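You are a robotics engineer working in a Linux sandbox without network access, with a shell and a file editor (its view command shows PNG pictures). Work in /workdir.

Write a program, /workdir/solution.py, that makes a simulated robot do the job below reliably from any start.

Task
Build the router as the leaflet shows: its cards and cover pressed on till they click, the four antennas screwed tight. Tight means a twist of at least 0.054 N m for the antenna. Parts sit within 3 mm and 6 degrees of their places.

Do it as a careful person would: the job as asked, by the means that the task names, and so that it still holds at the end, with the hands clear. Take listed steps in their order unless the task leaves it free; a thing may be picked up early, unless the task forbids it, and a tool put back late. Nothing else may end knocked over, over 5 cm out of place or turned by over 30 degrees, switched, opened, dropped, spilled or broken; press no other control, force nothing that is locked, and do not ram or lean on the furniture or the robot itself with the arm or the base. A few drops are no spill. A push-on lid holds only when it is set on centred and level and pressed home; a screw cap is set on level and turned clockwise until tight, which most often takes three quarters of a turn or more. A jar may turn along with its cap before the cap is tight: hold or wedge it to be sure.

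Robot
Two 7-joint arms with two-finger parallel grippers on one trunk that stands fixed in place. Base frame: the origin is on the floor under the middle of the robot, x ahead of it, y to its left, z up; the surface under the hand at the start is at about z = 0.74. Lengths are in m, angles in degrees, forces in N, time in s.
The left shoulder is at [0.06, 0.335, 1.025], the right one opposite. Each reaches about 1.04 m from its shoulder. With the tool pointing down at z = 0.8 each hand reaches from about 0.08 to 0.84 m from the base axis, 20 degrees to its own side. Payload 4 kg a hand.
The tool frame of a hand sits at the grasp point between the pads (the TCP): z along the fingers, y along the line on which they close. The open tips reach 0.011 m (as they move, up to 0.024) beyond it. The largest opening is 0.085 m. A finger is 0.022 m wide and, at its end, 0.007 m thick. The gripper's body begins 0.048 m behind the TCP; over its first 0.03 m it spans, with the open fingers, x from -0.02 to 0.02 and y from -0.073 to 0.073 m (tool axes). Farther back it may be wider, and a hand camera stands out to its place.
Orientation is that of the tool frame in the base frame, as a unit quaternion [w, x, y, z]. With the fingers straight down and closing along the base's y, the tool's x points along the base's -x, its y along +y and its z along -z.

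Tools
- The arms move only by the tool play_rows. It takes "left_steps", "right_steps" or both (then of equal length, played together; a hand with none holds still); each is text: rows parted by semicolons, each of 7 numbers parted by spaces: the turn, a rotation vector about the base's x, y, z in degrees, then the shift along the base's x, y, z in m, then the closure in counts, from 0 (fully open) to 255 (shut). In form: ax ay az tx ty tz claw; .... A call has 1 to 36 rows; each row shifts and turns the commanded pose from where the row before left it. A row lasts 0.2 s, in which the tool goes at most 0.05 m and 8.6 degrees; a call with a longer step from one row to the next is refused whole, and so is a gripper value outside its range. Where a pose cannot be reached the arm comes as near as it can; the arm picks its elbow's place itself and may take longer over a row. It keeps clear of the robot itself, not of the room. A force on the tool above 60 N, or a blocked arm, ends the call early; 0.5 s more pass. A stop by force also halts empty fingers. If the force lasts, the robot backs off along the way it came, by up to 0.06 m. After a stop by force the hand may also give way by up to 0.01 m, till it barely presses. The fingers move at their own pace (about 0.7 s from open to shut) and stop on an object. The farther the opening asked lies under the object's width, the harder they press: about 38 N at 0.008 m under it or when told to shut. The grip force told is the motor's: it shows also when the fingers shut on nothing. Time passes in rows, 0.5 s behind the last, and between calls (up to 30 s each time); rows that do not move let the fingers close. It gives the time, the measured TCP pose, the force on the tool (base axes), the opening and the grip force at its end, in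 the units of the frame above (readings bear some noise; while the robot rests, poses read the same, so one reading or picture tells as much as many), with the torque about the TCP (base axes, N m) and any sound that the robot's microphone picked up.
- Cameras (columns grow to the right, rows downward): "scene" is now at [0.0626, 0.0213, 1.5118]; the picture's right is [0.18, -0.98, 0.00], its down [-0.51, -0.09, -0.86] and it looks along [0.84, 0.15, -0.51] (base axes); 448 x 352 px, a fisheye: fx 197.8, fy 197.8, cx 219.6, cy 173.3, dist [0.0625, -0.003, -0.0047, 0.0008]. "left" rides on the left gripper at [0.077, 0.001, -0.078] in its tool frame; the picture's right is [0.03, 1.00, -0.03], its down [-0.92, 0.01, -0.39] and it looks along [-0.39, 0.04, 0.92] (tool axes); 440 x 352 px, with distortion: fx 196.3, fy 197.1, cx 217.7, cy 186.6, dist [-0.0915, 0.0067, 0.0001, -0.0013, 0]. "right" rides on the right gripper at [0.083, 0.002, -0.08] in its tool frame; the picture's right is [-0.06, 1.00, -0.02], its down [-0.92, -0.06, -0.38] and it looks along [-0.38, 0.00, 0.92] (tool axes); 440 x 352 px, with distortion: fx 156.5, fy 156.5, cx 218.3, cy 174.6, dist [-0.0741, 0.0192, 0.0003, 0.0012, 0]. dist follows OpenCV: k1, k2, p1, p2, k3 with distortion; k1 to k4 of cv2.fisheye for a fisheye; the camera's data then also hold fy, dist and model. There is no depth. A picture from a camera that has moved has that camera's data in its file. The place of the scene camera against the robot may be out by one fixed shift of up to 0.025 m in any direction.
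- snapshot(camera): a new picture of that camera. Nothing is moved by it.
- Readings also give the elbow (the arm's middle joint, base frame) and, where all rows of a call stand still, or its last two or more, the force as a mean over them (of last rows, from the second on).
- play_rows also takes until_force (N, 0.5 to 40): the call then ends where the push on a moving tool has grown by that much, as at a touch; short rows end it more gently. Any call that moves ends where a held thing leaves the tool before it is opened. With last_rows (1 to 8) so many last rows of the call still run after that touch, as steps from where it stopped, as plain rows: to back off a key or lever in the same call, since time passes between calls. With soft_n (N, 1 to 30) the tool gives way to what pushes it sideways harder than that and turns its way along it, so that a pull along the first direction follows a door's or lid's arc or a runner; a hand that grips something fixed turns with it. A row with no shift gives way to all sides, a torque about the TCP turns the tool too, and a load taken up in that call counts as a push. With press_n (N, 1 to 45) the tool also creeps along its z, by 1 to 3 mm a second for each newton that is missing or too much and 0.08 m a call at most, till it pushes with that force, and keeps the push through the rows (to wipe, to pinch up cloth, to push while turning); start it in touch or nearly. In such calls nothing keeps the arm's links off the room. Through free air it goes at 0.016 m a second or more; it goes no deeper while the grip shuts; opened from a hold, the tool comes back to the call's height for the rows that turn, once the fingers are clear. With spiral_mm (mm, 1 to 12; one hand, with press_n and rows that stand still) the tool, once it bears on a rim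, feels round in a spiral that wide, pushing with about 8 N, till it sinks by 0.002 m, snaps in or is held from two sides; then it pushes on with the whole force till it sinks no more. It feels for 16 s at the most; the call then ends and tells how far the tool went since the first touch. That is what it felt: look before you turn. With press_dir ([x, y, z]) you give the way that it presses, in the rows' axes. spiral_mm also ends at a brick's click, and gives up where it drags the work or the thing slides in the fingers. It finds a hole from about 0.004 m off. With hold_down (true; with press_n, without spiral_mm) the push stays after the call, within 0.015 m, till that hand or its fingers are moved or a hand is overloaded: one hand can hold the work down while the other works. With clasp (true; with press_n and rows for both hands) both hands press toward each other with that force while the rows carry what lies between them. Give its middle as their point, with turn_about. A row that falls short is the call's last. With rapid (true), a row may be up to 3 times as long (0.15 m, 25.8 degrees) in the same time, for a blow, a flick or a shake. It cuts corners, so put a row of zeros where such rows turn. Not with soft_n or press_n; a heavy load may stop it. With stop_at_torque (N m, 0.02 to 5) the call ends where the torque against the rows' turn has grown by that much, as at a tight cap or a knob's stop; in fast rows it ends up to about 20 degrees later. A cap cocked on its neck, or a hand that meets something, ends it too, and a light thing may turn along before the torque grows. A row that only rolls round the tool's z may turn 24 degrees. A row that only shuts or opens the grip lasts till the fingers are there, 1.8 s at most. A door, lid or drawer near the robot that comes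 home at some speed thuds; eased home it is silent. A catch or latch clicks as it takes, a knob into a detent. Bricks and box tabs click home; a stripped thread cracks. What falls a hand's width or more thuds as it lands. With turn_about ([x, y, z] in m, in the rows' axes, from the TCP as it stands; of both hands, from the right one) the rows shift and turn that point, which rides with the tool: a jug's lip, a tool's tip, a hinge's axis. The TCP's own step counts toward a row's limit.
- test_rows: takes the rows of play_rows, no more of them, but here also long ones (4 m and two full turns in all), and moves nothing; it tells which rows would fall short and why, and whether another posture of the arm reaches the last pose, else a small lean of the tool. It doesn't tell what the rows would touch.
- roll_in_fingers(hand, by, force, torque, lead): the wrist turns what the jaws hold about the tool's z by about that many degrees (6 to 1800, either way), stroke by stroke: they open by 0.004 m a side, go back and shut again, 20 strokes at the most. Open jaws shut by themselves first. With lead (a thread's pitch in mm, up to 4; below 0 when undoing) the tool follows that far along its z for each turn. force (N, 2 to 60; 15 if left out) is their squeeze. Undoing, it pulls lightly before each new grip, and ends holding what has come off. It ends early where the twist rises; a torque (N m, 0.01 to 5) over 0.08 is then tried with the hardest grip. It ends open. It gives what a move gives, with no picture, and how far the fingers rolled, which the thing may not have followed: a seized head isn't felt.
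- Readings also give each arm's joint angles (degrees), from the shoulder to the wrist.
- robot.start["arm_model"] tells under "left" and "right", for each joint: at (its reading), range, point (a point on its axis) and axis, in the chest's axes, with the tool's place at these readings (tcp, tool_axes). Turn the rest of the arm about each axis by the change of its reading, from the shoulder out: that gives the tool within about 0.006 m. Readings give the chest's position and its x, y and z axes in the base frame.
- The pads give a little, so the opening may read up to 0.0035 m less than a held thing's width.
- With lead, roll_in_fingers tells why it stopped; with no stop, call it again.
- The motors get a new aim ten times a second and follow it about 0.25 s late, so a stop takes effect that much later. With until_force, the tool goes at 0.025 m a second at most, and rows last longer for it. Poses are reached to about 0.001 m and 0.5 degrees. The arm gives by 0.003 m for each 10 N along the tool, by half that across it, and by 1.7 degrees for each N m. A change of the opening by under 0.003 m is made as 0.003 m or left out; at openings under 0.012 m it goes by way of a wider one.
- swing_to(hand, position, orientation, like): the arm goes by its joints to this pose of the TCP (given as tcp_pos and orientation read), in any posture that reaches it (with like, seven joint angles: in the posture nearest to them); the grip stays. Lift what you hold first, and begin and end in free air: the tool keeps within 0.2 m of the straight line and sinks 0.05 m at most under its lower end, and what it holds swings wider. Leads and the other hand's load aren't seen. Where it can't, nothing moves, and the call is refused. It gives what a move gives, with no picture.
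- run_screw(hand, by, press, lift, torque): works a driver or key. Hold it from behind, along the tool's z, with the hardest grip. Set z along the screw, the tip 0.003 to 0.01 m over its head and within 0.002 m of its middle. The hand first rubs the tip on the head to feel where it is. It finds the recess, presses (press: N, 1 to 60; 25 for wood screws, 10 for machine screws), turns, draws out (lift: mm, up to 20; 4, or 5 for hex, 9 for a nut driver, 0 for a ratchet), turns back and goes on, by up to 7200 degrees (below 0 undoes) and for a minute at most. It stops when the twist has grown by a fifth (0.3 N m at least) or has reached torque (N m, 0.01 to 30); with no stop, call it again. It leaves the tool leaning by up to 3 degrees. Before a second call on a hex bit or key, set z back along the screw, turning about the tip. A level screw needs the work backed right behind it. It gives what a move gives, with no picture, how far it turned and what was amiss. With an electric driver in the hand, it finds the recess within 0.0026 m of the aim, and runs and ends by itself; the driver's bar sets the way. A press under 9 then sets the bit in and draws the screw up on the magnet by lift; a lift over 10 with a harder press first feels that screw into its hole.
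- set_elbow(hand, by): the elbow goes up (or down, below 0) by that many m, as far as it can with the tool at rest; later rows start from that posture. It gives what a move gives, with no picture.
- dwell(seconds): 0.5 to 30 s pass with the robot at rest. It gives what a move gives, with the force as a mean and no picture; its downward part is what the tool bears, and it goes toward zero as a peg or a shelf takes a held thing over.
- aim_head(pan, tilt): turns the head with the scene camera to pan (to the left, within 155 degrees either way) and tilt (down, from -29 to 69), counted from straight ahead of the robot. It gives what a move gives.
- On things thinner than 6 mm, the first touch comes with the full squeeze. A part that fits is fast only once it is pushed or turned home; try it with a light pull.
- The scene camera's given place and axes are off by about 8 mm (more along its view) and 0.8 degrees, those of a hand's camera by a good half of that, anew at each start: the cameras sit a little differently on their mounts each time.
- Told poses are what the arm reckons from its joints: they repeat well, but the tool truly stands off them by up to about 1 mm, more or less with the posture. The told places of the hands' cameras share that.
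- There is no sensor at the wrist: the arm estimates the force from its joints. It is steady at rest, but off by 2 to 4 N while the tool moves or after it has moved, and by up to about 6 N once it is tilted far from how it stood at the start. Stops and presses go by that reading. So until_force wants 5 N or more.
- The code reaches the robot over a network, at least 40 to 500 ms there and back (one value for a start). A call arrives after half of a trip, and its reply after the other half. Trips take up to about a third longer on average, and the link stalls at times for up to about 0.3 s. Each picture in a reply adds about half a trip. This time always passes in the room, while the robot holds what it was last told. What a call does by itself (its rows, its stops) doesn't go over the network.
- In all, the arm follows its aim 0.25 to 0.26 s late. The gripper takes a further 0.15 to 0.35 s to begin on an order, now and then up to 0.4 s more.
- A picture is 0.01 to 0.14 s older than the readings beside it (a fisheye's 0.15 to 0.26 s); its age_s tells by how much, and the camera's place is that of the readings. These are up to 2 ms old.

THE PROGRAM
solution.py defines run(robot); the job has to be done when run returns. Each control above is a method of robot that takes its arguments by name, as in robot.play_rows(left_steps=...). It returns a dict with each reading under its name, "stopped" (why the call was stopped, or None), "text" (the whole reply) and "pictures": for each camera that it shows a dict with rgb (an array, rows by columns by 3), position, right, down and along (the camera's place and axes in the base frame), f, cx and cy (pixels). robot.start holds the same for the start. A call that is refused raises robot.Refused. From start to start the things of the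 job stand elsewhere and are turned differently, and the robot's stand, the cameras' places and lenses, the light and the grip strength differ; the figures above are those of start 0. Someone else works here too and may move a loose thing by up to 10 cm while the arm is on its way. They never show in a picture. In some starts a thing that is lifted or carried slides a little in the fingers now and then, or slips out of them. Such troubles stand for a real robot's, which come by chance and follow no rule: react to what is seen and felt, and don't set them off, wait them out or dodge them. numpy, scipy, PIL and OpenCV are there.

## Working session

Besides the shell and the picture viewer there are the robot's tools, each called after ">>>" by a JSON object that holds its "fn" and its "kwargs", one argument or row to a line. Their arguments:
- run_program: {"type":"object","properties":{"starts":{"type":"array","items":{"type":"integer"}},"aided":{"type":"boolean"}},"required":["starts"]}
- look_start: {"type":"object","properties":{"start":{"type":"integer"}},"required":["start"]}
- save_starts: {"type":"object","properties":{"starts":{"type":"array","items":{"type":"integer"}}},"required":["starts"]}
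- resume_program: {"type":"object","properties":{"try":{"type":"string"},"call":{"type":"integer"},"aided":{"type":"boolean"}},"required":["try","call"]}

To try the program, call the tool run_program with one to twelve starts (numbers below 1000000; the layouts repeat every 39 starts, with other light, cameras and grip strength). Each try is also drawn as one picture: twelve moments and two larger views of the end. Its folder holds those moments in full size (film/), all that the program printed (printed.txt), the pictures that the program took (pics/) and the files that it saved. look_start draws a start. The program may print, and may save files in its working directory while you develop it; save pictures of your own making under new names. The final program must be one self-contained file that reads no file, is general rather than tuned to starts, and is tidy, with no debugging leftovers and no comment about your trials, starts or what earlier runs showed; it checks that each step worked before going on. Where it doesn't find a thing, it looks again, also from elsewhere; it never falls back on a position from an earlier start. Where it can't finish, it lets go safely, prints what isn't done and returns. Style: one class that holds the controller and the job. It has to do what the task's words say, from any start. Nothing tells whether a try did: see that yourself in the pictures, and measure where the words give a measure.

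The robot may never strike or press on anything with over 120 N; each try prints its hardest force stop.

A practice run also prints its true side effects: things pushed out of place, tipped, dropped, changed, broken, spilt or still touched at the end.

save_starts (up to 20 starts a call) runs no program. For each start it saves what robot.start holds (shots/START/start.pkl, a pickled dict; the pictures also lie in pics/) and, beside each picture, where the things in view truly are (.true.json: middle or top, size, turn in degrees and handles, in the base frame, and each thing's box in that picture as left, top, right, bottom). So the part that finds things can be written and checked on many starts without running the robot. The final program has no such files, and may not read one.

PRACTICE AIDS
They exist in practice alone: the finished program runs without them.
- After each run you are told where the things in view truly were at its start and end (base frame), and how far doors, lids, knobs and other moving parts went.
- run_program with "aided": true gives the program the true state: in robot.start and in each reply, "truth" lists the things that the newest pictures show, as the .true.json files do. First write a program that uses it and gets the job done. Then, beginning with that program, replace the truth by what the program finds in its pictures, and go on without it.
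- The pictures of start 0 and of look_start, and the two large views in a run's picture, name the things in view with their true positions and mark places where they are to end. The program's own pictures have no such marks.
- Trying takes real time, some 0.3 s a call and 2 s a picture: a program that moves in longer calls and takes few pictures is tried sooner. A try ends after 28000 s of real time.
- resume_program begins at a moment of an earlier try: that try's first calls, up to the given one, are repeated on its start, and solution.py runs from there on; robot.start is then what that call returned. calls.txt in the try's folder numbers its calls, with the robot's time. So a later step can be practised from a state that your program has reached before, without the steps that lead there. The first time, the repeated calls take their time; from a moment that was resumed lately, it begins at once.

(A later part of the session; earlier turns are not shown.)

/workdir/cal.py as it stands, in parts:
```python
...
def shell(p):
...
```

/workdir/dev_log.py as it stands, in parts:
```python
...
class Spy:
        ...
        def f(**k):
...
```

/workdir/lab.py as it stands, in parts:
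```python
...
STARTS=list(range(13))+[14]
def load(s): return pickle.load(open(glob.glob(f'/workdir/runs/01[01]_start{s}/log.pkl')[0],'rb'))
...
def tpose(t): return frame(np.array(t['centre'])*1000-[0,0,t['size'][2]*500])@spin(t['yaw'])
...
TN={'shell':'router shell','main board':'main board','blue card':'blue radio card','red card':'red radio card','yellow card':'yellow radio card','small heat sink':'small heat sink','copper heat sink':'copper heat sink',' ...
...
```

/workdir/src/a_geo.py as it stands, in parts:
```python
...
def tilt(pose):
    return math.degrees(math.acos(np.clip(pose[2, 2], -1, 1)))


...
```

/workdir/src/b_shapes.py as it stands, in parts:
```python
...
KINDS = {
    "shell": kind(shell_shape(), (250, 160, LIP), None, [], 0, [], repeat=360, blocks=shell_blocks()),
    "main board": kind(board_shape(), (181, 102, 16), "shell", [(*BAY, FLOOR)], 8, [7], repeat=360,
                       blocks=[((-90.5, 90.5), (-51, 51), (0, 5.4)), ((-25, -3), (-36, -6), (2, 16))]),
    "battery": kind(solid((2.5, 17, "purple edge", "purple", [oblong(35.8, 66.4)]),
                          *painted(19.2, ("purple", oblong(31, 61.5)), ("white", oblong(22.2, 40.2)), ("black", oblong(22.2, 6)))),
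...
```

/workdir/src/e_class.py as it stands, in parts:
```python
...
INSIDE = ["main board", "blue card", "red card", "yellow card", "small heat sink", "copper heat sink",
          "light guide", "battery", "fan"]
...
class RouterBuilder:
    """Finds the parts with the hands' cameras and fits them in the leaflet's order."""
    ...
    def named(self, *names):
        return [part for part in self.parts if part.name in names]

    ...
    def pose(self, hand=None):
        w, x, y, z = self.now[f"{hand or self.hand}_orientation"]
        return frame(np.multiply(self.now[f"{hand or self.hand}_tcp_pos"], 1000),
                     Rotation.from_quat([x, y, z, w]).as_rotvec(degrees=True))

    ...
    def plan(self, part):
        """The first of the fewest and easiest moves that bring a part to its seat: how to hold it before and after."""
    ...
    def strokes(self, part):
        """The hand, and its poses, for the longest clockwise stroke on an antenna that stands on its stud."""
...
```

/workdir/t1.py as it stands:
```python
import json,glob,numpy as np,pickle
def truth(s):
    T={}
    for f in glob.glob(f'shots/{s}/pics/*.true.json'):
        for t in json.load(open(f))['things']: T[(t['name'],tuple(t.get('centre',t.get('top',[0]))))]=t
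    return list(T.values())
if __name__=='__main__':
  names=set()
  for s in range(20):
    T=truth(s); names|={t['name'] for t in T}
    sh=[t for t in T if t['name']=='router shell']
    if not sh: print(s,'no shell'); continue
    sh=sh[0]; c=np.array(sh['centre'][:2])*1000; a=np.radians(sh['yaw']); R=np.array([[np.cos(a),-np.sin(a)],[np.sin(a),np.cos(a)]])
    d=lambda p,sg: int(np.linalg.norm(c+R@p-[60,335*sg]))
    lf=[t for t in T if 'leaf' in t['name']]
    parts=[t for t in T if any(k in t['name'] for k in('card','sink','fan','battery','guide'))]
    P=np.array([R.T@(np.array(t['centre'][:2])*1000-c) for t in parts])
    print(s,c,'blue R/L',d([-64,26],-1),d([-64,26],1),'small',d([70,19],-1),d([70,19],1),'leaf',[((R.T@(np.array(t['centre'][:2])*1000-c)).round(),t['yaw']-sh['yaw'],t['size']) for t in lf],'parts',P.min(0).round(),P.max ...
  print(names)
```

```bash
        self.use(hand)
        self.arm.opening = 26
        middle = len(poses) // 2
        if not self.travel(raised(poses[middle], 35)) or self.feel(poses[middle], UP, 0, 4) > 2.5:
            self.shift(UP * 35)
            return False
        self.play(poses[middle::-1])
        for _ in range(math.ceil(1300 / 8.4 / (len(poses) - 1))):
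            self.set_fingers(12 * self.scale - 3)
            self.play(poses[1:])
            self.set_fingers(22)
            self.play(poses[-2::-1])
        self.shift(UP * 35)
        return True

    # ------------------------------------------------------------ the job

    def install(self, part):
        """Brings a part to its seat and fastens it, going by where it is seen to be before each move."""
        self.clicked = False
        for _ in range(10):
            views = self.locate(part)
            if norm((self.seat(part) - part.pose)[:2, 3]) < 30:
                self.check_base(part, views)
            if not self.sits(part):
                plan = self.plan(part)
                if plan is None:
                    raise RuntimeError(f"there is no way to take hold of the {part.name}")
                if self.take(part, plan[0], views):
                    part.tries += 1
                    self.put(part, *plan[1:])
            elif self.screw(part) if part.name == "antenna" else not part.sort.clicks or self.clicked or self.press(part):
                part.done = True
                return
        raise RuntimeError(f"the {part.name} won't go into its place")

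    def install_all(self, name):
        for seat in KINDS[name].seats:
            part = min((part for part in self.named(name) if not part.done), key=lambda part: norm((part.pose - self.mat)[:2, 3]))
            part.seat = seat
            self.install(part)

    def survey(self):
        for self.hand in ("left", "right"):
            self.swing(self.arm.home)
        self.find_shell()
        self.calibrate("right", (10, 10, 15, FIXED, FIXED, 3, 4))
        self.calibrate("left", (1, 1, 0.5, FIXED, FIXED, 0.3))
        self.find(self.named("antenna"), [(-290, 30)], 300)
        self.find(self.named("cover"), [(-280, -80)], 340)
        self.use("right")
        self.find(self.named(*INSIDE), [(250, 70), (420, 70), (420, -120), (250, -120), (50, -150)], 260)

    def build(self):
        try:
            self.survey()
            for name in INSIDE + ["cover", "antenna"]:
                self.install_all(name)
        except (RuntimeError, self.robot.Refused) as trouble:
            print(f"Stopped: {trouble}.")
        self.go_home()
        missing = [part.name for part in self.parts[1:] if not part.done]
        print("Not done: " + ", ".join(missing) + "." if missing else "The router is built.")


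def run(robot):
    RouterBuilder(robot).build()
E
python - <<'E'
s=open('/workdir/src/a_geo.py').read()
s=s.replace('''def fingertip(opening):''','''def grounded(turn, size):
    """The pose of a part of some size that is turned so and rests with its middle over the origin."""
    return placed(turn, (np.abs(turn[2, :3]) @ size * UP - size[2] * turn[:3, 2]) / 2)


def rising(tool):
    """The steepest way up along which a hand's pads slide past what is between them."""
    way = UP - tool[:3, 1] * tool[2, 1]
    return way / norm(way)


def fingertip(opening):''')
open('/workdir/src/a_geo.py','w').write(s)
s=open('/workdir/src/d_search.py').read()
s=s.replace("lying = placed(lying, (size[2] * UP - sort.size[2] * scale * lying[:3, 2]) / 2)","lying = grounded(lying, sort.size * scale)")
open('/workdir/src/d_search.py','w').write(s)
E
cat > dev_log.py <<'E'

# ======== dev only
import pickle, time, os, traceback
np.set_printoptions(suppress=True, linewidth=250, precision=2)
TN={'shell':'router shell','main board':'main board','blue card':'blue radio card','red card':'red radio card','yellow card':'yellow radio card','small heat sink':'small heat sink','copper heat sink':'copper heat sink','fan':'cooling fan','light guide':'light guide','battery':'backup battery','cover':'router cover','antenna':'antenna'}
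class Spy:
    def __init__(s, robot):
        s.r=robot; s.start=robot.start; s.Refused=robot.Refused; s.n=0; s.np=0; s.truth=[]; s.t=0
        s.out=open('moves.txt','w',buffering=1); s.pics=open('pics.pkl','wb'); s.b=None; s.t0=time.time()
    def say(s,*a): print('[%d p%d t%.0f]'%(s.n,s.np,s.t),*a,file=s.out)
    def __getattr__(s,name):
        def f(**k):
            r=getattr(s.r,name)(**k); s.n+=1; s.t=r.get('time_s',s.t); b=s.b
            if name=='snapshot':
                s.truth=r.get('truth') or []
                pickle.dump(dict(cam=k['camera'],tag=str(s.np),pic=r['pictures'][k['camera']],truth=s.truth,state={k:v for k,v in b.now.items() if k not in('pictures','truth','arm_model')},world=s.world()),s.pics); s.pics.flush(); s.np+=1
            else:
                h=b.hand; opt={a:v for a,v in k.items() if 'steps' not in a and name!='swing_to'}
                ex={a:v for a,v in r.items() if not a.startswith(('left_','right_','chest','head','time_s','text','pictures','truth','stopped')) and 'joints allow' not in a}
                if opt or ex or r['stopped'] or name=='swing_to': s.say('   ',name[:5],h[0],opt,(r['stopped'] or '')[:90],ex,'F',r[h+'_ft_force'],'M',r[h+'_moment'],np.round(np.array(r[h+'_tcp_pos'])*1000,1),'w',r[h+'_gripper_width'],r[h+'_grip_force'])
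            return r
        return f
    def world(s): return {k:v for k,v in vars(s.b).items() if k not in('robot','now')}
def terr(b,part,pose):
    T=[t for t in b.robot.truth if t['name']==TN[part.name]]
    if pose is None or not T: return ''
    c=carry(pose,UP*part.sort.size[2]*b.scale/2); t=min(T,key=lambda t:norm(np.array(t['centre'])*1000-c))
    return 'err %s yaw %.1f tilt %.1f/%s'%((c-np.array(t['centre'])*1000).round(1),math.remainder(heading(pose[:,0])-t['yaw'],min(part.sort.repeat,90)),tilt(pose),t.get('tilt'))
def wrap(name,show):
    f=getattr(RouterBuilder,name,None)
    if f is None: return
    def g(b,*a,**k):
        pre=(b.load.part.pose if name=='check_load' else b.named(a[0].sort.base)[0].pose if name=='check_base' else None)
        r=f(b,*a,**k)
        try: b.robot.say(name,*show(b,r,pre,*a))
        except Exception: b.robot.say(name,'logfail',traceback.format_exc()[-200:])
        return r
    setattr(RouterBuilder,name,g)
def hshow(h): return '%s cost %.1f w %.0f open %.0f lean %.0f'%(h.hand,h.cost,h.grip.width,h.opening,(180-tilt(h.pose@h.grip.tool))*np.sign((h.pose@h.grip.tool)[2,0]+1e-3))
wrap('refine',lambda b,r,pre,p,g,v:(p.name,'%.2f'%r[0],len(v),r[1][:3,3].round(),terr(b,p,r[1])))
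wrap('pick_out',lambda b,r,pre,p,*a:(p.name,'%.2f'%r[0]))
wrap('calibrate',lambda b,r,pre,h,*a:(h,round(b.scale,4),twist(b.arm.mount),terr(b,b.shell,b.shell.pose)))
wrap('sits',lambda b,r,pre,p:(p.name,r,(inv(b.seat(p))@p.pose)[:3,3],round(tilt(p.pose),1),round(math.remainder(heading((inv(b.seat(p))@p.pose)[:,0]),p.sort.repeat),1)))
wrap('plan',lambda b,r,pre,p:(p.name,*((hshow(r[0]),'->',hshow(r[1]),r[2]) if r else ())))
wrap('check_load',lambda b,r,pre,*a:(twist(inv(pre@b.load.tool)@b.pose()),r,terr(b,b.load.part,b.load.part.pose)))
wrap('check_base',lambda b,r,pre,p,v:(twist(inv(pre)@b.named(p.sort.base)[0].pose)[[0,1,5]],terr(b,b.named(p.sort.base)[0],b.named(p.sort.base)[0].pose)))
wrap('line_up',lambda b,r,pre,g,*a:(step_between(g,b.pose()),))
wrap('feel',lambda b,r,pre,g,*a:(step_between(g,b.pose()),))
wrap('take',lambda b,r,pre,p,*a:(p.name,r,round(b.width(),1),np.round(b.now[b.hand+'_joint angles'])))
wrap('press',lambda b,r,pre,p:(p.name,r))
wrap('screw',lambda b,r,pre,p:(p.name,r))
wrap('strokes',lambda b,r,pre,p:(r[0],len(r[1]),round(180-tilt(r[1][0]))))
_inst=RouterBuilder.install
def _install(b,part):
    s=b.robot; s.say('=== install',part.name,'wall %.0f'%(time.time()-s.t0))
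    pickle.dump(s.world(),open('state_%d.pkl'%s.n,'wb'))
    if part.name in STOP_AT: raise RuntimeError('dev stop')
    return _inst(b,part)
RouterBuilder.install=_install
def resume(robot,fn):
    s=Spy(robot); b=s.b=RouterBuilder.__new__(RouterBuilder); vars(b).update(pickle.loads(fn) if isinstance(fn,bytes) else pickle.load(open(fn,'rb'))); b.robot=s
    for p in b.parts: p.sort=KINDS[p.name]
    b.now=robot.dwell(seconds=0.5)
    return b
def run(robot):
    s=Spy(robot); s.b=RouterBuilder(s)
    try: s.b.build()
    except Exception: print(traceback.format_exc()[-900:])
    print('wall %.0f sim %.0f pics %d'%(time.time()-s.t0,s.t,s.np))
STOP_AT=()
E
cat > mk.sh <<'E'
#!/bin/bash
# mk.sh [extra python line or file]
cd /workdir; cat src/*.py dev_log.py > solution.py
if [ -f "$1" ]; then cat "$1" >> solution.py; else echo "$1" >> solution.py; fi
python -c "import solution"
E
chmod +x mk.sh; ./mk.sh "STOP_AT=('red card',)"
```

```text
(no output)
```

```bash
cd /workdir && cat > tplan.py <<'E'
from lab import *
from t1 import truth
from multiprocessing import Pool
def world(s):
    st=pickle.load(open(f'shots/{s}/start.pkl','rb'))
    b=RouterBuilder(Record(start=st)); T=truth(s)
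    if s in STARTS: T=[t for l in load(s) for t in l['truth'] or []]+T
    sh=[t for t in T if t['name']=='router shell']
    if not sh: return None
    b.scale=sh[0]['size'][0]*4
    for p in b.parts:
        for t in T:
            if t['name']==TN[p.name] and all(q.pose is None or norm((q.pose-tpose(t))[:3,3])>10 for q in b.named(p.name)): p.pose=tpose(t);break
    b.mat=b.shell.pose
    for a in b.arms.values(): a.aim=a.home
    return b
def job(s):
    b=world(s)
    if b is None: return f'{s} -'
    out=f'{s:2d} {b.mat[:2,3].round()} ';t0=time.time()
    for n in INSIDE+['cover','antenna']:
        for seat in KINDS[n].seats:
            c=[p for p in b.named(n) if not p.done and p.pose is not None]
            if not c: out+=' ?';continue
            p=min(c,key=lambda p:norm((p.pose-b.mat)[:2,3]));p.seat=seat;out+=' '+n[:3]+':'
            for k in range(4):
                r=b.plan(p)
                if r is None: out+='NONE';break
                t=r[0].pose@r[0].grip.tool
                out+='%s%.0f/%.0f(%.0f)'%(r[0].hand[0].upper(),(180-tilt(t))*np.sign(t[2,0]+1e-3),r[0].grip.width,r[0].cost+r[1].cost)
                p.pose=r[1].pose
                if r[2]: break
            p.pose=b.seat(p);p.done=True
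            if n=='antenna':
                h,P=b.strokes(p); out+='%s%d@%.0f'%(h[0],len(P),180-tilt(P[0]))
    return out+' %.0fs'%(time.time()-t0)
if __name__=='__main__':
  with Pool(2) as pool: print('\n'.join(pool.map(job,range(20))))
E
python tplan.py
```

```text
 0 [690.  49.]  mai:R10/20(2) blu:R10/39(3)L0/28(10) red:R20/33(5)L0/28(4) yel:R10/28(5) sma:R10/20(2) sma:L10/20(3) cop:R20/33(5) lig:R20/52(9) bat:R0/63(4) fan:R0/28(3) cov:L0/19(2) ant:L20/11(3)r14@20 ant:L20/11(3)r14@30 ant:L20/11(3)l16@20 ant:L10/11(2)l18@20 1s
 1 [608.  44.]  mai:R0/22(2) blu:L0/30(2) red:R0/30(3) yel:R0/30(2) sma:R0/22(2) sma:R0/22(2) cop:R0/36(3) lig:R0/9(3) bat:R0/67(4) fan:R0/30(2) cov:L0/20(2) ant:L10/12(2)r26@0 ant:L10/12(2)l20@10 ant:L0/12(1)l26@0 ant:L0/12(1)l26@0 1s
 2 [633. -50.]  mai:R0/21(2) blu:R0/29(3) red:R0/29(3) yel:R0/29(3) sma:R0/21(2) sma:R0/21(2) cop:R0/35(3) lig:R0/9(7) bat:R0/66(4) fan:R0/29(2) cov:L0/20(2) ant:L20/12(3)r26@0 ant:R20/12(3)r26@0 ant:L10/12(2)r18@20 ant:L10/12(2)l20@20 1s
 3 [606.  -7.]  mai:R0/29(3) blu:R10/29(3) red:R0/29(2) yel:L0/29(3) sma:R0/21(2) sma:R0/21(2) cop:R0/35(2) lig:R0/9(4) bat:R10/66(5) fan:R0/29(2) cov:L0/20(2) ant:L20/12(3)r26@0 ant:L10/12(2)r26@0 ant:L0/12(1)l26@0 ant:L0/12(1)l26@0 1s
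 4 [612.  44.]  mai:R0/21(2) blu:R10/29(5) red:R0/29(4) yel:R0/29(4) sma:R0/21(2) sma:R0/21(2) cop:R0/34(3) lig:R0/9(3) bat:R0/65(4) fan:R0/29(3) cov:L0/20(2) ant:L10/11(2)r26@0 ant:L10/11(2)l26@0 ant:L0/11(1)l26@0 ant:L0/11(1)l26@0 1s
 5 [561.  63.]  mai:R0/28(3) blu:R0/28(4) red:R10/28(5) yel:R0/28(4) sma:R0/21(2) sma:R0/21(2) cop:L0/34(2) lig:R0/8(3) bat:R0/64(4) fan:R0/28(3) cov:L0/19(2) ant:L0/11(1)r26@0 ant:L0/11(1)r26@0 ant:L0/11(1)l26@0 ant:L0/11(1)l26@0 1s
 6 [614. -12.]  mai:R0/28(3) blu:R0/28(10) red:L0/28(4) yel:R0/28(4) sma:R0/20(2) sma:R0/20(2) cop:R0/33(3) lig:R0/8(3) bat:R10/63(4) fan:R0/28(3) cov:L0/19(2) ant:R20/11(3)r26@0 ant:L10/11(2)r26@0 ant:L10/11(2)l26@0 ant:L0/11(1)l26@0 1s
 7 [612. -51.]  mai:R0/28(3) blu:R0/28(10) red:R0/28(4) yel:R0/28(4) sma:R20/20(7) sma:R0/20(2) cop:R0/33(3) lig:R0/8(3) bat:R0/63(4) fan:R0/28(3) cov:R0/19(2) ant:R20/11(3)r26@0 ant:L10/11(2)r26@0 ant:L10/11(2)r26@0 ant:L0/11(1)l26@0 1s
 8 [672.  -7.]  mai:R0/29(2) blu:R30/40(23)L0/29(4) red:L10/29(5) yel:R0/29(4) sma:R20/21(11) sma:R10/21(3) cop:R0/34(2) lig:R0/9(3) bat:R0/65(4) fan:R0/29(3) cov:L0/20(2) ant:R30/11(6)r18@20 ant:L20/11(4)r14@20 ant:L20/11(3)r12@20 ant:L10/11(2)l18@20 1s
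 9 [601.  60.]  mai:R0/21(2) blu:R10/29(5) red:R0/34(4)L0/29(4) yel:R0/29(10) sma:R0/21(2) sma:R0/21(2) cop:R0/34(3) lig:R0/9(3) bat:R0/65(4) fan:R0/29(3) cov:L0/20(2) ant:L10/11(2)r26@0 ant:L0/11(1)l26@0 ant:L0/11(1)l26@0 ant:L0/11(1)l26@0 1s
10 [636. -15.]  mai:R0/21(3) blu:R10/28(5) red:R0/34(3)L0/28(4) yel:R0/28(4) sma:R0/21(2) sma:R0/21(2) cop:R10/34(4) lig:R0/8(3) bat:R0/64(4) fan:R0/28(3) cov:L0/19(2) ant:L20/11(3)r26@0 ant:L20/11(3)r20@20 ant:L10/11(2)r16@20 ant:L10/11(2)l26@0 1s
11 [607.  84.]  mai:R0/21(2) blu:R10/28(5) red:L0/28(4) yel:R0/28(5) sma:R0/21(2) sma:R0/21(2) cop:R10/34(3) lig:R0/9(3) bat:R10/35(5) fan:R0/28(3) cov:L0/20(2) ant:L10/11(2)r20@20 ant:L0/11(1)l26@0 ant:L0/11(1)l26@0 ant:L0/11(1)l26@0 1s
12 [653.   7.]  mai:R0/29(2) blu:R20/29(6) red:R10/29(5) yel:R0/29(4) sma:R0/21(2) sma:R0/21(2) cop:R10/34(3) lig:R0/9(3) bat:R0/65(4) fan:R0/29(3) cov:L0/20(2) ant:L20/11(3)r20@20 ant:L20/11(3)r16@20 ant:L10/11(2)l18@20 ant:L10/11(2)l20@20 1s
13 -
14 [713. 113.]  mai:L-10/21(4) blu:L0/28(4) red:L10/28(5) yel:L30/28(9) sma:R20/21(4) sma:R30/21(7) cop:L20/34(6) lig:R20/9(5) bat:R10/35(5) fan:R10/28(4) cov:L0/20(2) ant:L20/11(3)r10@30 ant:L20/11(3)l12@20 ant:L20/11(3)l14@20 ant:L10/11(2)l16@20 1s
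15 -
16 -
17 -
18 -
19 -
```

>>> {"fn": "run_program", "kwargs": {
  "starts": [0,1,3,5,8,14],
  "aided": true
}}

```text
start 0: the program ran to its end; ended at 515 s after 300 calls; force stops 0; side effects: none; picture: runs/012_start0/film.png
truly, at the start (base frame, m): main board middle [0.517, -0.246, 0.76], turned -96.0 degrees; copper heat sink middle [0.763, -0.149, 0.755], turned 64.0 degrees; small heat sink middle [0.669, -0.172, 0.754], turned -71.0 degrees; small heat sink middle [0.619, -0.167, 0.754], turned -113.0 degrees; cooling fan middle [0.624, -0.293, 0.753], turned 164.0 degrees; backup battery middle [0.569, -0.395, 0.748], turned -179.0 degrees; light guide middle [0.819, -0.201, 0.749], turned -74.0 degrees; blue radio card middle [0.784, -0.302, 0.751], turned 2.0 degrees; red radio card middle [0.806, -0.372, 0.744], turned -63.0 degrees; yellow radio card middle [0.714, -0.321, 0.751], turned 145.0 degrees; router cover middle [0.602, 0.322, 0.761], turned -95.0 degrees; antenna middle [0.759, 0.402, 0.812], turned -69.0 degrees; antenna middle [0.759, 0.273, 0.812], turned -144.0 degrees; antenna middle [0.75, 0.23, 0.812], turned -93.0 degrees; teal router board middle [0.653, 0.05, 0.75], turned -93.0 degrees; router shell middle [0.69, 0.049, 0.759], turned -93.0 degrees
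truly, at the end (base frame, m): main board middle [0.688, 0.07, 0.764], turned -93.0 degrees; copper heat sink middle [0.763, -0.149, 0.755], turned 64.0 degrees; small heat sink middle [0.669, -0.172, 0.754], turned -71.0 degrees; small heat sink middle [0.619, -0.168, 0.754], turned -113.0 degrees; cooling fan middle [0.625, -0.294, 0.753], turned 164.0 degrees; backup battery middle [0.569, -0.395, 0.748], turned -179.0 degrees; light guide middle [0.819, -0.201, 0.749], turned -74.0 degrees; blue radio card middle [0.714, 0.128, 0.762], turned 87.0 degrees; yellow radio card middle [0.714, -0.321, 0.751], turned 145.0 degrees; router cover middle [0.603, 0.322, 0.761], turned -95.0 degrees; antenna middle [0.76, 0.402, 0.812], turned -69.0 degrees; antenna middle [0.74, 0.36, 0.812], turned 148.0 degrees; antenna middle [0.76, 0.272, 0.812], turned -144.0 degrees; antenna middle [0.751, 0.23, 0.812], turned -93.0 degrees
Stopped: the blue card won't go into its place.
Not done: battery, blue card, red card, yellow card, copper heat sink, fan, light guide, small heat sink, small heat sink, cover, antenna, antenna, antenna, antenna.
wall 715 sim 515 pics 77

start 1: the program ran to its end; ended at 421 s after 235 calls; force stops 0; side effects: none; picture: runs/012_start1/film.png
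truly, at the start (base frame, m): main board middle [0.42, -0.16, 0.767], turned -91.0 degrees; copper heat sink middle [0.632, -0.158, 0.765], turned 168.0 degrees; small heat sink middle [0.546, -0.275, 0.764], turned 12.0 degrees; small heat sink middle [0.484, -0.334, 0.764], turned 128.0 degrees; cooling fan middle [0.729, -0.296, 0.762], turned -4.0 degrees; backup battery middle [0.63, -0.315, 0.766], turned -132.0 degrees; light guide middle [0.711, -0.206, 0.766], turned 56.0 degrees; blue radio card middle [0.553, -0.166, 0.761], turned -131.0 degrees; red radio card middle [0.422, -0.321, 0.761], turned 125.0 degrees; yellow radio card middle [0.575, -0.338, 0.761], turned -99.0 degrees; router cover middle [0.49, 0.328, 0.772], turned -90.0 degrees; antenna middle [0.635, 0.414, 0.825], turned -68.0 degrees; antenna middle [0.626, 0.356, 0.825], turned -47.0 degrees; antenna middle [0.636, 0.289, 0.825], turned 46.0 degrees; antenna middle [0.656, 0.243, 0.825], turned -88.0 degrees; router shell middle [0.608, 0.044, 0.769], turned -88.0 degrees
truly, at the end (base frame, m): main board middle [0.604, 0.066, 0.774], turned -88.0 degrees; copper heat sink middle [0.633, -0.158, 0.765], turned 168.0 degrees; small heat sink middle [0.547, -0.275, 0.764], turned 12.0 degrees; small heat sink middle [0.485, -0.334, 0.764], turned 127.0 degrees; cooling fan middle [0.73, -0.297, 0.762], turned -4.0 degrees; backup battery middle [0.631, -0.315, 0.766], turned -132.0 degrees; light guide middle [0.712, -0.207, 0.766], turned 56.0 degrees; blue radio card middle [0.627, 0.13, 0.773], turned -88.0 degrees; red radio card middle [0.422, -0.322, 0.761], turned 125.0 degrees; yellow radio card middle [0.575, -0.338, 0.761], turned -99.0 degrees; router cover middle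 [0.491, 0.327, 0.772], turned -90.0 degrees; antenna middle [0.636, 0.413, 0.825], turned -68.0 degrees; antenna middle [0.627, 0.356, 0.825], turned -47.0 degrees; antenna middle [0.637, 0.289, 0.825], turned 46.0 degrees; antenna middle [0.657, 0.242, 0.825], turned -88.0 degrees
Stopped: the blue card won't go into its place.
Not done: battery, blue card, red card, yellow card, copper heat sink, fan, light guide, small heat sink, small heat sink, cover, antenna, antenna, antenna, antenna.
wall 653 sim 421 pics 66

start 3: the program ran to its end; ended at 512 s after 259 calls; force stops 0; side effects: none; picture: runs/012_start3/film.png
truly, at the start (base frame, m): main board middle [0.43, -0.366, 0.76], turned 92.0 degrees; copper heat sink middle [0.625, -0.321, 0.758], turned -165.0 degrees; small heat sink middle [0.724, -0.426, 0.757], turned -61.0 degrees; small heat sink middle [0.55, -0.418, 0.757], turned -171.0 degrees; cooling fan middle [0.594, -0.365, 0.755], turned 145.0 degrees; backup battery middle [0.752, -0.353, 0.757], turned 17.0 degrees; light guide middle [0.736, -0.298, 0.759], turned 70.0 degrees; blue radio card middle [0.587, -0.283, 0.754], turned -60.0 degrees; red radio card middle [0.41, -0.131, 0.754], turned -52.0 degrees; yellow radio card middle [0.393, -0.071, 0.75], turned 15.0 degrees; router cover middle [0.49, 0.269, 0.764], turned -90.0 degrees; antenna middle [0.667, 0.355, 0.817], turned 176.0 degrees; antenna middle [0.623, 0.299, 0.817], turned 62.0 degrees; antenna middle [0.643, 0.275, 0.817], turned -163.0 degrees; antenna middle [0.652, 0.187, 0.817], turned -88.0 degrees; teal router board middle [0.568, -0.008, 0.752], turned -88.0 degrees
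truly, at the end (base frame, m): main board middle [0.601, 0.017, 0.767], turned -88.0 degrees; copper heat sink middle [0.687, -0.29, 0.758], turned -165.0 degrees; small heat sink middle [0.551, -0.418, 0.757], turned -171.0 degrees; cooling fan middle [0.595, -0.365, 0.755], turned 145.0 degrees; backup battery middle [0.754, -0.353, 0.756], turned 16.0 degrees; light guide middle [0.737, -0.297, 0.759], turned 70.0 degrees; blue radio card middle [0.623, 0.08, 0.765], turned -88.0 degrees; red radio card middle [0.41, -0.131, 0.754], turned -52.0 degrees; yellow radio card middle [0.392, -0.071, 0.75], turned 14.0 degrees; router cover middle [0.49, 0.27, 0.764], turned -90.0 degrees; antenna middle [0.668, 0.355, 0.817], turned 176.0 degrees; antenna middle [0.623, 0.299, 0.817], turned 62.0 degrees; antenna middle [0.644, 0.276, 0.817], turned -163.0 degrees; antenna middle [0.653, 0.188, 0.817], turned -88.0 degrees
Stopped: the blue card won't go into its place.
Not done: battery, blue card, red card, yellow card, copper heat sink, fan, light guide, small heat sink, small heat sink, cover, antenna, antenna, antenna, antenna.
wall 720 sim 512 pics 69

start 5: the program ran to its end; ended at 256 s after 122 calls; force stops 0; side effects: none; picture: runs/012_start5/film.png
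truly, at the start (base frame, m): main board middle [0.416, -0.317, 0.768], turned 87.0 degrees; copper heat sink middle [0.61, -0.104, 0.765], turned -53.0 degrees; small heat sink middle [0.501, -0.342, 0.764], turned -146.0 degrees; small heat sink middle [0.679, -0.119, 0.764], turned 79.0 degrees; cooling fan middle [0.638, -0.258, 0.762], turned 21.0 degrees; backup battery middle [0.697, -0.304, 0.766], turned 86.0 degrees; light guide middle [0.677, -0.169, 0.766], turned 81.0 degrees; blue radio card middle [0.607, -0.186, 0.761], turned 66.0 degrees; red radio card middle [0.701, -0.199, 0.761], turned 88.0 degrees; yellow radio card middle [0.55, -0.316, 0.761], turned 160.0 degrees; router cover middle [0.43, 0.322, 0.771], turned -86.0 degrees; antenna middle [0.563, 0.439, 0.822], turned -54.0 degrees; antenna middle [0.579, 0.399, 0.822], turned -26.0 degrees; antenna middle [0.569, 0.29, 0.822], turned -103.0 degrees; antenna middle [0.593, 0.254, 0.822], turned -84.0 degrees; teal router board middle [0.524, 0.059, 0.76], turned -84.0 degrees
truly, at the end (base frame, m): main board middle [0.416, -0.317, 0.768], turned 87.0 degrees; copper heat sink middle [0.61, -0.104, 0.765], turned -53.0 degrees; small heat sink middle [0.501, -0.342, 0.764], turned -146.0 degrees; cooling fan middle [0.638, -0.258, 0.762], turned 21.0 degrees; backup battery middle [0.697, -0.304, 0.766], turned 86.0 degrees; light guide middle [0.677, -0.169, 0.766], turned 81.0 degrees; blue radio card middle [0.607, -0.186, 0.761], turned 66.0 degrees; yellow radio card middle [0.55, -0.316, 0.761], turned 160.0 degrees; router cover middle [0.43, 0.322, 0.771], turned -86.0 degrees; antenna middle [0.563, 0.439, 0.822], turned -54.0 degrees; antenna middle [0.579, 0.399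, 0.822], turned -26.0 degrees; antenna middle [0.569, 0.29, 0.822], turned -103.0 degrees; antenna middle [0.593, 0.254, 0.822], turned -84.0 degrees
Stopped: the small heat sink is nowhere to be seen.
Not done: main board, battery, blue card, red card, yellow card, copper heat sink, fan, light guide, small heat sink, small heat sink, cover, antenna, antenna, antenna, antenna.
wall 311 sim 256 pics 57

start 8: the program ran to its end; ended at 503 s after 287 calls; force stops 0; side effects: none; picture: runs/012_start8/film.png
truly, at the start (base frame, m): main board middle [0.566, -0.426, 0.764], turned 153.0 degrees; copper heat sink middle [0.714, -0.179, 0.765], turned 25.0 degrees; small heat sink middle [0.785, -0.302, 0.764], turned -160.0 degrees; small heat sink middle [0.851, -0.229, 0.756], turned -92.0 degrees; cooling fan middle [0.646, -0.367, 0.762], turned 171.0 degrees; backup battery middle [0.723, -0.266, 0.766], turned -64.0 degrees; light guide middle [0.558, -0.268, 0.766], turned 69.0 degrees; blue radio card middle [0.894, -0.278, 0.753], turned 163.0 degrees; red radio card middle [0.552, -0.211, 0.761], turned 16.0 degrees; yellow radio card middle [0.665, -0.3, 0.761], turned -18.0 degrees; router cover middle [0.549, 0.26, 0.772], turned -88.0 degrees; antenna middle [0.707, 0.346, 0.823], turned -29.0 degrees; antenna middle [0.687, 0.281, 0.823], turned -129.0 degrees; antenna middle [0.682, 0.254, 0.823], turned -169.0 degrees; antenna middle [0.711, 0.185, 0.823], turned -86.0 degrees; teal router board middle [0.634, -0.01, 0.76], turned -86.0 degrees
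truly, at the end (base frame, m): main board middle [0.666, 0.014, 0.774], turned -86.0 degrees; copper heat sink middle [0.715, -0.179, 0.765], turned 25.0 degrees; cooling fan middle [0.646, -0.367, 0.762], turned 171.0 degrees; backup battery middle [0.724, -0.267, 0.766], turned -64.0 degrees; light guide middle [0.559, -0.268, 0.766], turned 68.0 degrees; blue radio card middle [0.686, 0.076, 0.773], turned -86.0 degrees; red radio card middle [0.552, -0.211, 0.761], turned 16.0 degrees; yellow radio card middle [0.666, -0.301, 0.761], turned -18.0 degrees; router cover middle [0.549, 0.26, 0.772], turned -88.0 degrees; antenna middle [0.708, 0.346, 0.823], turned -29.0 degrees; antenna middle [0.688, 0.28, 0.823], turned -129.0 degrees; antenna middle [0.682, 0.253, 0.823], turned -169.0 degrees; antenna middle [0.712, 0.184, 0.823], turned -86.0 degrees
Stopped: the blue card won't go into its place.
Not done: battery, blue card, red card, yellow card, copper heat sink, fan, light guide, small heat sink, small heat sink, cover, antenna, antenna, antenna, antenna.
wall 747 sim 503 pics 71

start 14: the program ran to its end; ended at 637 s after 357 calls; force stops 0; side effects: none; picture: runs/012_start14/film.png
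truly, at the start (base frame, m): main board middle [0.573, -0.175, 0.769], turned 79.0 degrees; copper heat sink middle [0.744, -0.066, 0.764], turned 47.0 degrees; small heat sink middle [0.769, -0.211, 0.762], turned -145.0 degrees; small heat sink middle [0.875, -0.28, 0.755], turned -39.0 degrees; cooling fan middle [0.716, -0.269, 0.761], turned -89.0 degrees; backup battery middle [0.777, -0.266, 0.764], turned 92.0 degrees; light guide middle [0.688, -0.228, 0.765], turned -21.0 degrees; blue radio card middle [0.504, 0.047, 0.757], turned -60.0 degrees; red radio card middle [0.684, -0.068, 0.759], turned 27.0 degrees; yellow radio card middle [0.746, -0.166, 0.759], turned 65.0 degrees; router cover middle [0.594, 0.382, 0.77], turned -89.0 degrees; antenna middle [0.731, 0.385, 0.822], turned -168.0 degrees; antenna middle [0.755, 0.304, 0.822], turned -87.0 degrees; teal router board middle [0.675, 0.111, 0.758], turned -87.0 degrees; router shell middle [0.713, 0.113, 0.768], turned -87.0 degrees
truly, at the end (base frame, m): main board middle [0.706, 0.135, 0.772], turned -87.0 degrees; copper heat sink middle [0.744, -0.066, 0.764], turned 47.0 degrees; backup battery middle [0.777, -0.266, 0.764], turned 92.0 degrees; blue radio card middle [0.726, 0.197, 0.772], turned -88.0 degrees; red radio card middle [0.684, -0.068, 0.759], turned 27.0 degrees; router cover middle [0.594, 0.382, 0.77], turned -89.0 degrees; antenna middle [0.759, 0.466, 0.822], turned 10.0 degrees; antenna middle [0.735, 0.433, 0.822], turned -170.0 degrees; antenna middle [0.732, 0.385, 0.822], turned -168.0 degrees; antenna middle [0.755, 0.304, 0.822], turned -87.0 degrees
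Stopped: the blue card won't go into its place.
Not done: battery, blue card, red card, yellow card, copper heat sink, fan, light guide, small heat sink, small heat sink, cover, antenna, antenna, antenna, antenna.
wall 1029 sim 637 pics 81
```

```bash
cd /workdir && cut -c1-330 runs/012_start1/moves.txt | awk '/=== install main/{p=1} p||/calibrate|pick_out/' | head -75 | sed 's/the force on the tool changed by as much as was asked; the.\{0,12\}/TOUCH/'
```

```text
[18 p8 t38] calibrate right 0.994 [ 3.18  0.62  0.75 -0.51 -0.76  0.36] err [-0.1  0.3 -2.6] yaw -0.4 tilt 0.0/0
[33 p15 t71] calibrate left 0.994 [-1.47  1.08 -4.62  0.01 -0.08  0.2 ] err [-0.5 -0.  -2. ] yaw -0.6 tilt 0.0/0
[37 p17 t87] pick_out antenna 0.84
[37 p17 t87] pick_out antenna 0.84
[37 p17 t87] pick_out antenna 0.83
[37 p17 t87] pick_out antenna 0.81
[41 p19 t94] pick_out cover 0.61
[63 p29 t126] pick_out main board 0.85
[63 p29 t126] pick_out battery 0.77
[63 p29 t126] pick_out blue card 0.84
[63 p29 t126] pick_out red card 0.82
[63 p29 t126] pick_out yellow card 0.78
[63 p29 t126] pick_out copper heat sink 0.80
[63 p29 t126] pick_out fan 0.88
[63 p29 t126] pick_out light guide 0.81
[63 p29 t126] pick_out small heat sink 0.53
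[63 p29 t126] pick_out small heat sink 0.19
[67 p31 t160] pick_out small heat sink 0.36
[71 p33 t165] pick_out small heat sink 0.29
[75 p35 t170] pick_out small heat sink 0.51
[75 p35 t170] === install main board wall 241
[79 p37 t175] refine main board 0.82 2 [ 422. -159.  757.] err [-0.3  1.  -1.9] yaw 0.2 tilt 13.3/12
[79 p37 t175] sits main board False [ 222.41 -185.76   -8.06] 13.3 -2.2
[79 p37 t175] plan main board left cost 1.2 w 22 open 38 lean 13 -> left cost 0.9 w 22 open 38 lean 0 True
[81 p37 t181]     swing r {}  {} F [0.7, -1.8, 1.0] M [0.42, 0.08, -0.04] [ 399.8 -420.2 1049.3] w 0.0853 0.0
[83 p38 t185] refine main board 0.70 3 [ 421. -159.  758.] err [-0.5  0.7 -1.4] yaw 0.2 tilt 12.7/12
[87 p38 t190] line_up [-0.19  0.18 13.61  0.06 -0.12  0.13]
[88 p38 t192]     play_ l {'until_force': 6}  {} F [-1.1, -0.2, -0.5] M [0.12, 0.09, -0.11] [ 394.4 -144.7  783.6] w 0.0389 0.2
[88 p38 t192] feel [ 0.11  0.68  0.01  0.06 -0.12  0.13]
[90 p38 t195]     play_ l {} stopped in row 4 (left hand): the held thing left the tool; the commanded pose is now the  {} F [-2.0, -1.1, 0.0] M [0.24, -0.15, -0.07] [ 394.  -145.3  814.1] w 0.0 35.6
[90 p38 t195] take main board True 0.0 [ 57.  47.  -7.  83.  23.  47. -76.]
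[94 p40 t199] refine main board 0.80 2 [ 420. -157.  758.] err [-1.1  0.4 -1.4] yaw -0.4 tilt 12.9/12
[94 p40 t199] sits main board False [ 221.01 -187.58   -7.53] 12.9 -1.8
[94 p40 t199] plan main board left cost 1.2 w 22 open 38 lean 13 -> left cost 0.9 w 22 open 38 lean 0 True
[96 p41 t202] refine main board 0.77 3 [ 420. -158.  758.] err [-1.2  0.3 -1.3] yaw -0.4 tilt 12.5/12
[100 p41 t207] line_up [ 0.11 -0.32 13.87  0.26  0.06 -0.24]
[101 p41 t209]     play_ l {'until_force': 6}  {} F [-0.6, -0.9, 1.5] M [0.2, 0.19, 0.01] [ 391.8 -144.6  783.6] w 0.0389 0.1
[101 p41 t209] feel [-0.79 -0.72 -0.13  0.14  0.07 -0.25]
[103 p41 t212] take main board True 21.5 [ 54.  47. -12.  83.  27.  48. -79.]
[105 p42 t215] check_load [-0.07  0.12 -0.   -0.   -0.    0.2 ] None err [-0.8  0.  -1.5] yaw -0.8 tilt 0.1/1
[105 p42 t215] check_base [ 0.55 -0.3  -0.02] err [-0.8 -0.6 -2. ] yaw -0.6 tilt 0.0/0
[110 p42 t220] line_up [ 0.43  0.31  9.88 -0.08 -0.18  0.03]
[111 p42 t222]     play_ l {'until_force': 6} stopped in row 7 (left hand): TOUCH2, 0.0, 2.1] M [0.03, -0.19, -0.05] [580.8  80.8 803.4] w 0.0215 44.0
[112 p42 t223]     play_ l {'until_force': 6} stopped in row 5 (left hand): TOUCH3, 1.2, 3.1] M [-0.39, -0.16, -0.04] [580.6  80.5 803.5] w 0.0215 43.7
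[112 p42 t223] feel [ 0.53 -0.49  7.28  0.26 -0.41  0.14]
[113 p42 t240]     play_ l {'press_n': 8, 'spiral_mm': 3, 'press_dir': [0, 0, -1]}  {'the left tool went since the first touch': [-0.0015, -0.0004, -0.0072]} F [-5.3, -1.0, 7.2] M [0.49, 0.35, -0.45] [578.8  80.4 795.8] w 0.022 44.1
[119 p44 t246] refine main board 0.79 2 [602.  67. 765.] err [-1.2 -0.5 -0.8] yaw -0.3 tilt 0.0/0
[119 p44 t246] check_base [-0.12  0.84 -0.05] 
[119 p44 t246] sits main board True [ 0.1 -0.6  0. ] 0.0 0.4
[119 p44 t246] === install blue card wall 345
[123 p46 t252] refine blue card 0.91 2 [ 553. -166.  756.] err [-0.4 -0.5 -1. ] yaw 0.0 tilt 0.0/0
[123 p46 t252] sits blue card False [295.8  -81.89 -11.7 ] 0.0 -42.7
[123 p46 t252] plan blue card left cost 1.0 w 30 open 46 lean 0 -> left cost 1.4 w 30 open 42 lean 0 True
[125 p47 t254] refine blue card 0.84 3 [ 553. -166.  756.] err [-0.4 -0.3 -1. ] yaw 0.0 tilt 0.0/0
[129 p47 t258] line_up [-0.06 -0.2   9.3   0.37  0.35  0.02]
[130 p47 t260]     play_ l {'until_force': 6}  {} F [1.0, -0.2, 0.0] M [0.07, 0.36, 0.0] [ 553.3 -166.7  783. ] w 0.0461 0.1
[130 p47 t260] feel [ 0.74 -0.4  -0.    0.37  0.35  0.13]
[132 p47 t262] take blue card True 29.6 [ 39.  71. -27.  30.  26.  82. -12.]
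[134 p48 t266] check_load [ 1.17  0.38 -2.99  0.42  1.17  0.95] None err [ 1.1 -0.   2.9] yaw -0.8 tilt 1.9/0
[134 p48 t266] check_base [-0.58 -0.82 -0.25] err [-2.   0.  -0.8] yaw -0.5 tilt 0.0/0
[139 p48 t270] line_up [ 0.23 -0.72  4.74  0.09  0.16  0.21]
[140 p48 t272]     play_ l {'until_force': 6} stopped in row 7 (left hand): TOUCH, -0.6, 1.8] M [0.12, 0.21, -0.14] [624.6 131.7 796.4] w 0.0296 44.4
[140 p48 t272] feel [ 0.03 -0.72  4.64 -0.01 -0.3   0.22]
[141 p48 t281]     play_ l {'press_n': 8, 'spiral_mm': 3, 'press_dir': [0, 0, -1]} stopped in row 3 (left hand): it sank and bears again, or is held from two sides; the comm {'the left tool went since the first touch': [0.0022, -0.0011, 0.0003]} F [0.0, 0.1, 0.2] M [-0.07, 0.13, -0.09] [627.2 130.3 796.3] w 0.0296 44.0
[147 p50 t287] refine blue card 0.86 2 [626. 130. 769.] err [-0.1 -1.  -0.7] yaw -0.4 tilt 0.2/0
[147 p50 t287] check_base [1.64 0.63 0.13] err [-2.4 -0.6 -0.8] yaw -0.4 tilt 0.0/0
[147 p50 t287] sits blue card True [0.54 0.31 1.59] 0.2 -0.0
[149 p50 t292]     play_ l {'until_force': 6} stopped in row 9 (left hand): TOUCH7, 0.0, 2.4] M [0.19, -0.05, -0.01] [626.7 130.2 802. ] w 0.0 35.6
[149 p50 t292] feel [ 0.79  0.22  0.27 -0.09  0.13 -0.06]
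[150 p50 t293]     play_ l {'press_n': 20, 'press_dir': [0, 0, -1]}  {} F [-7.1, 2.6, 21.1] M [0.26, 0.0, -0.04] [627.  130.  801.5] w 0.0 34.0
[151 p50 t295]     play_ l {'press_n': 32, 'press_dir': [0, 0, -1]}  {'heard': 'snap'} F [-10.3, 5.2, 31.5] M [0.23, 0.23, 0.07] [626.8 130.3 800.5] w 0.0 33.7
[152 p50 t297]     play_ l {'press_n': 45, 'press_dir': [0, 0, -1]}  {} F [-15.2, 7.4, 45.4] M [0.31, 0.42, 0.05] [627.  130.2 800.3] w 0.0 33.3
[153 p50 t298] press blue card False
[157 p52 t301] refine blue card 0.82 2 [626. 130. 767.] err [ 0.1 -0.8 -1.3] yaw -0.4 tilt 0.0/0
[157 p52 t301] check_base [ 0.16  0.1  -0.  ] err [-2.2 -0.7 -0.8] yaw -0.4 tilt 0.0/0
```

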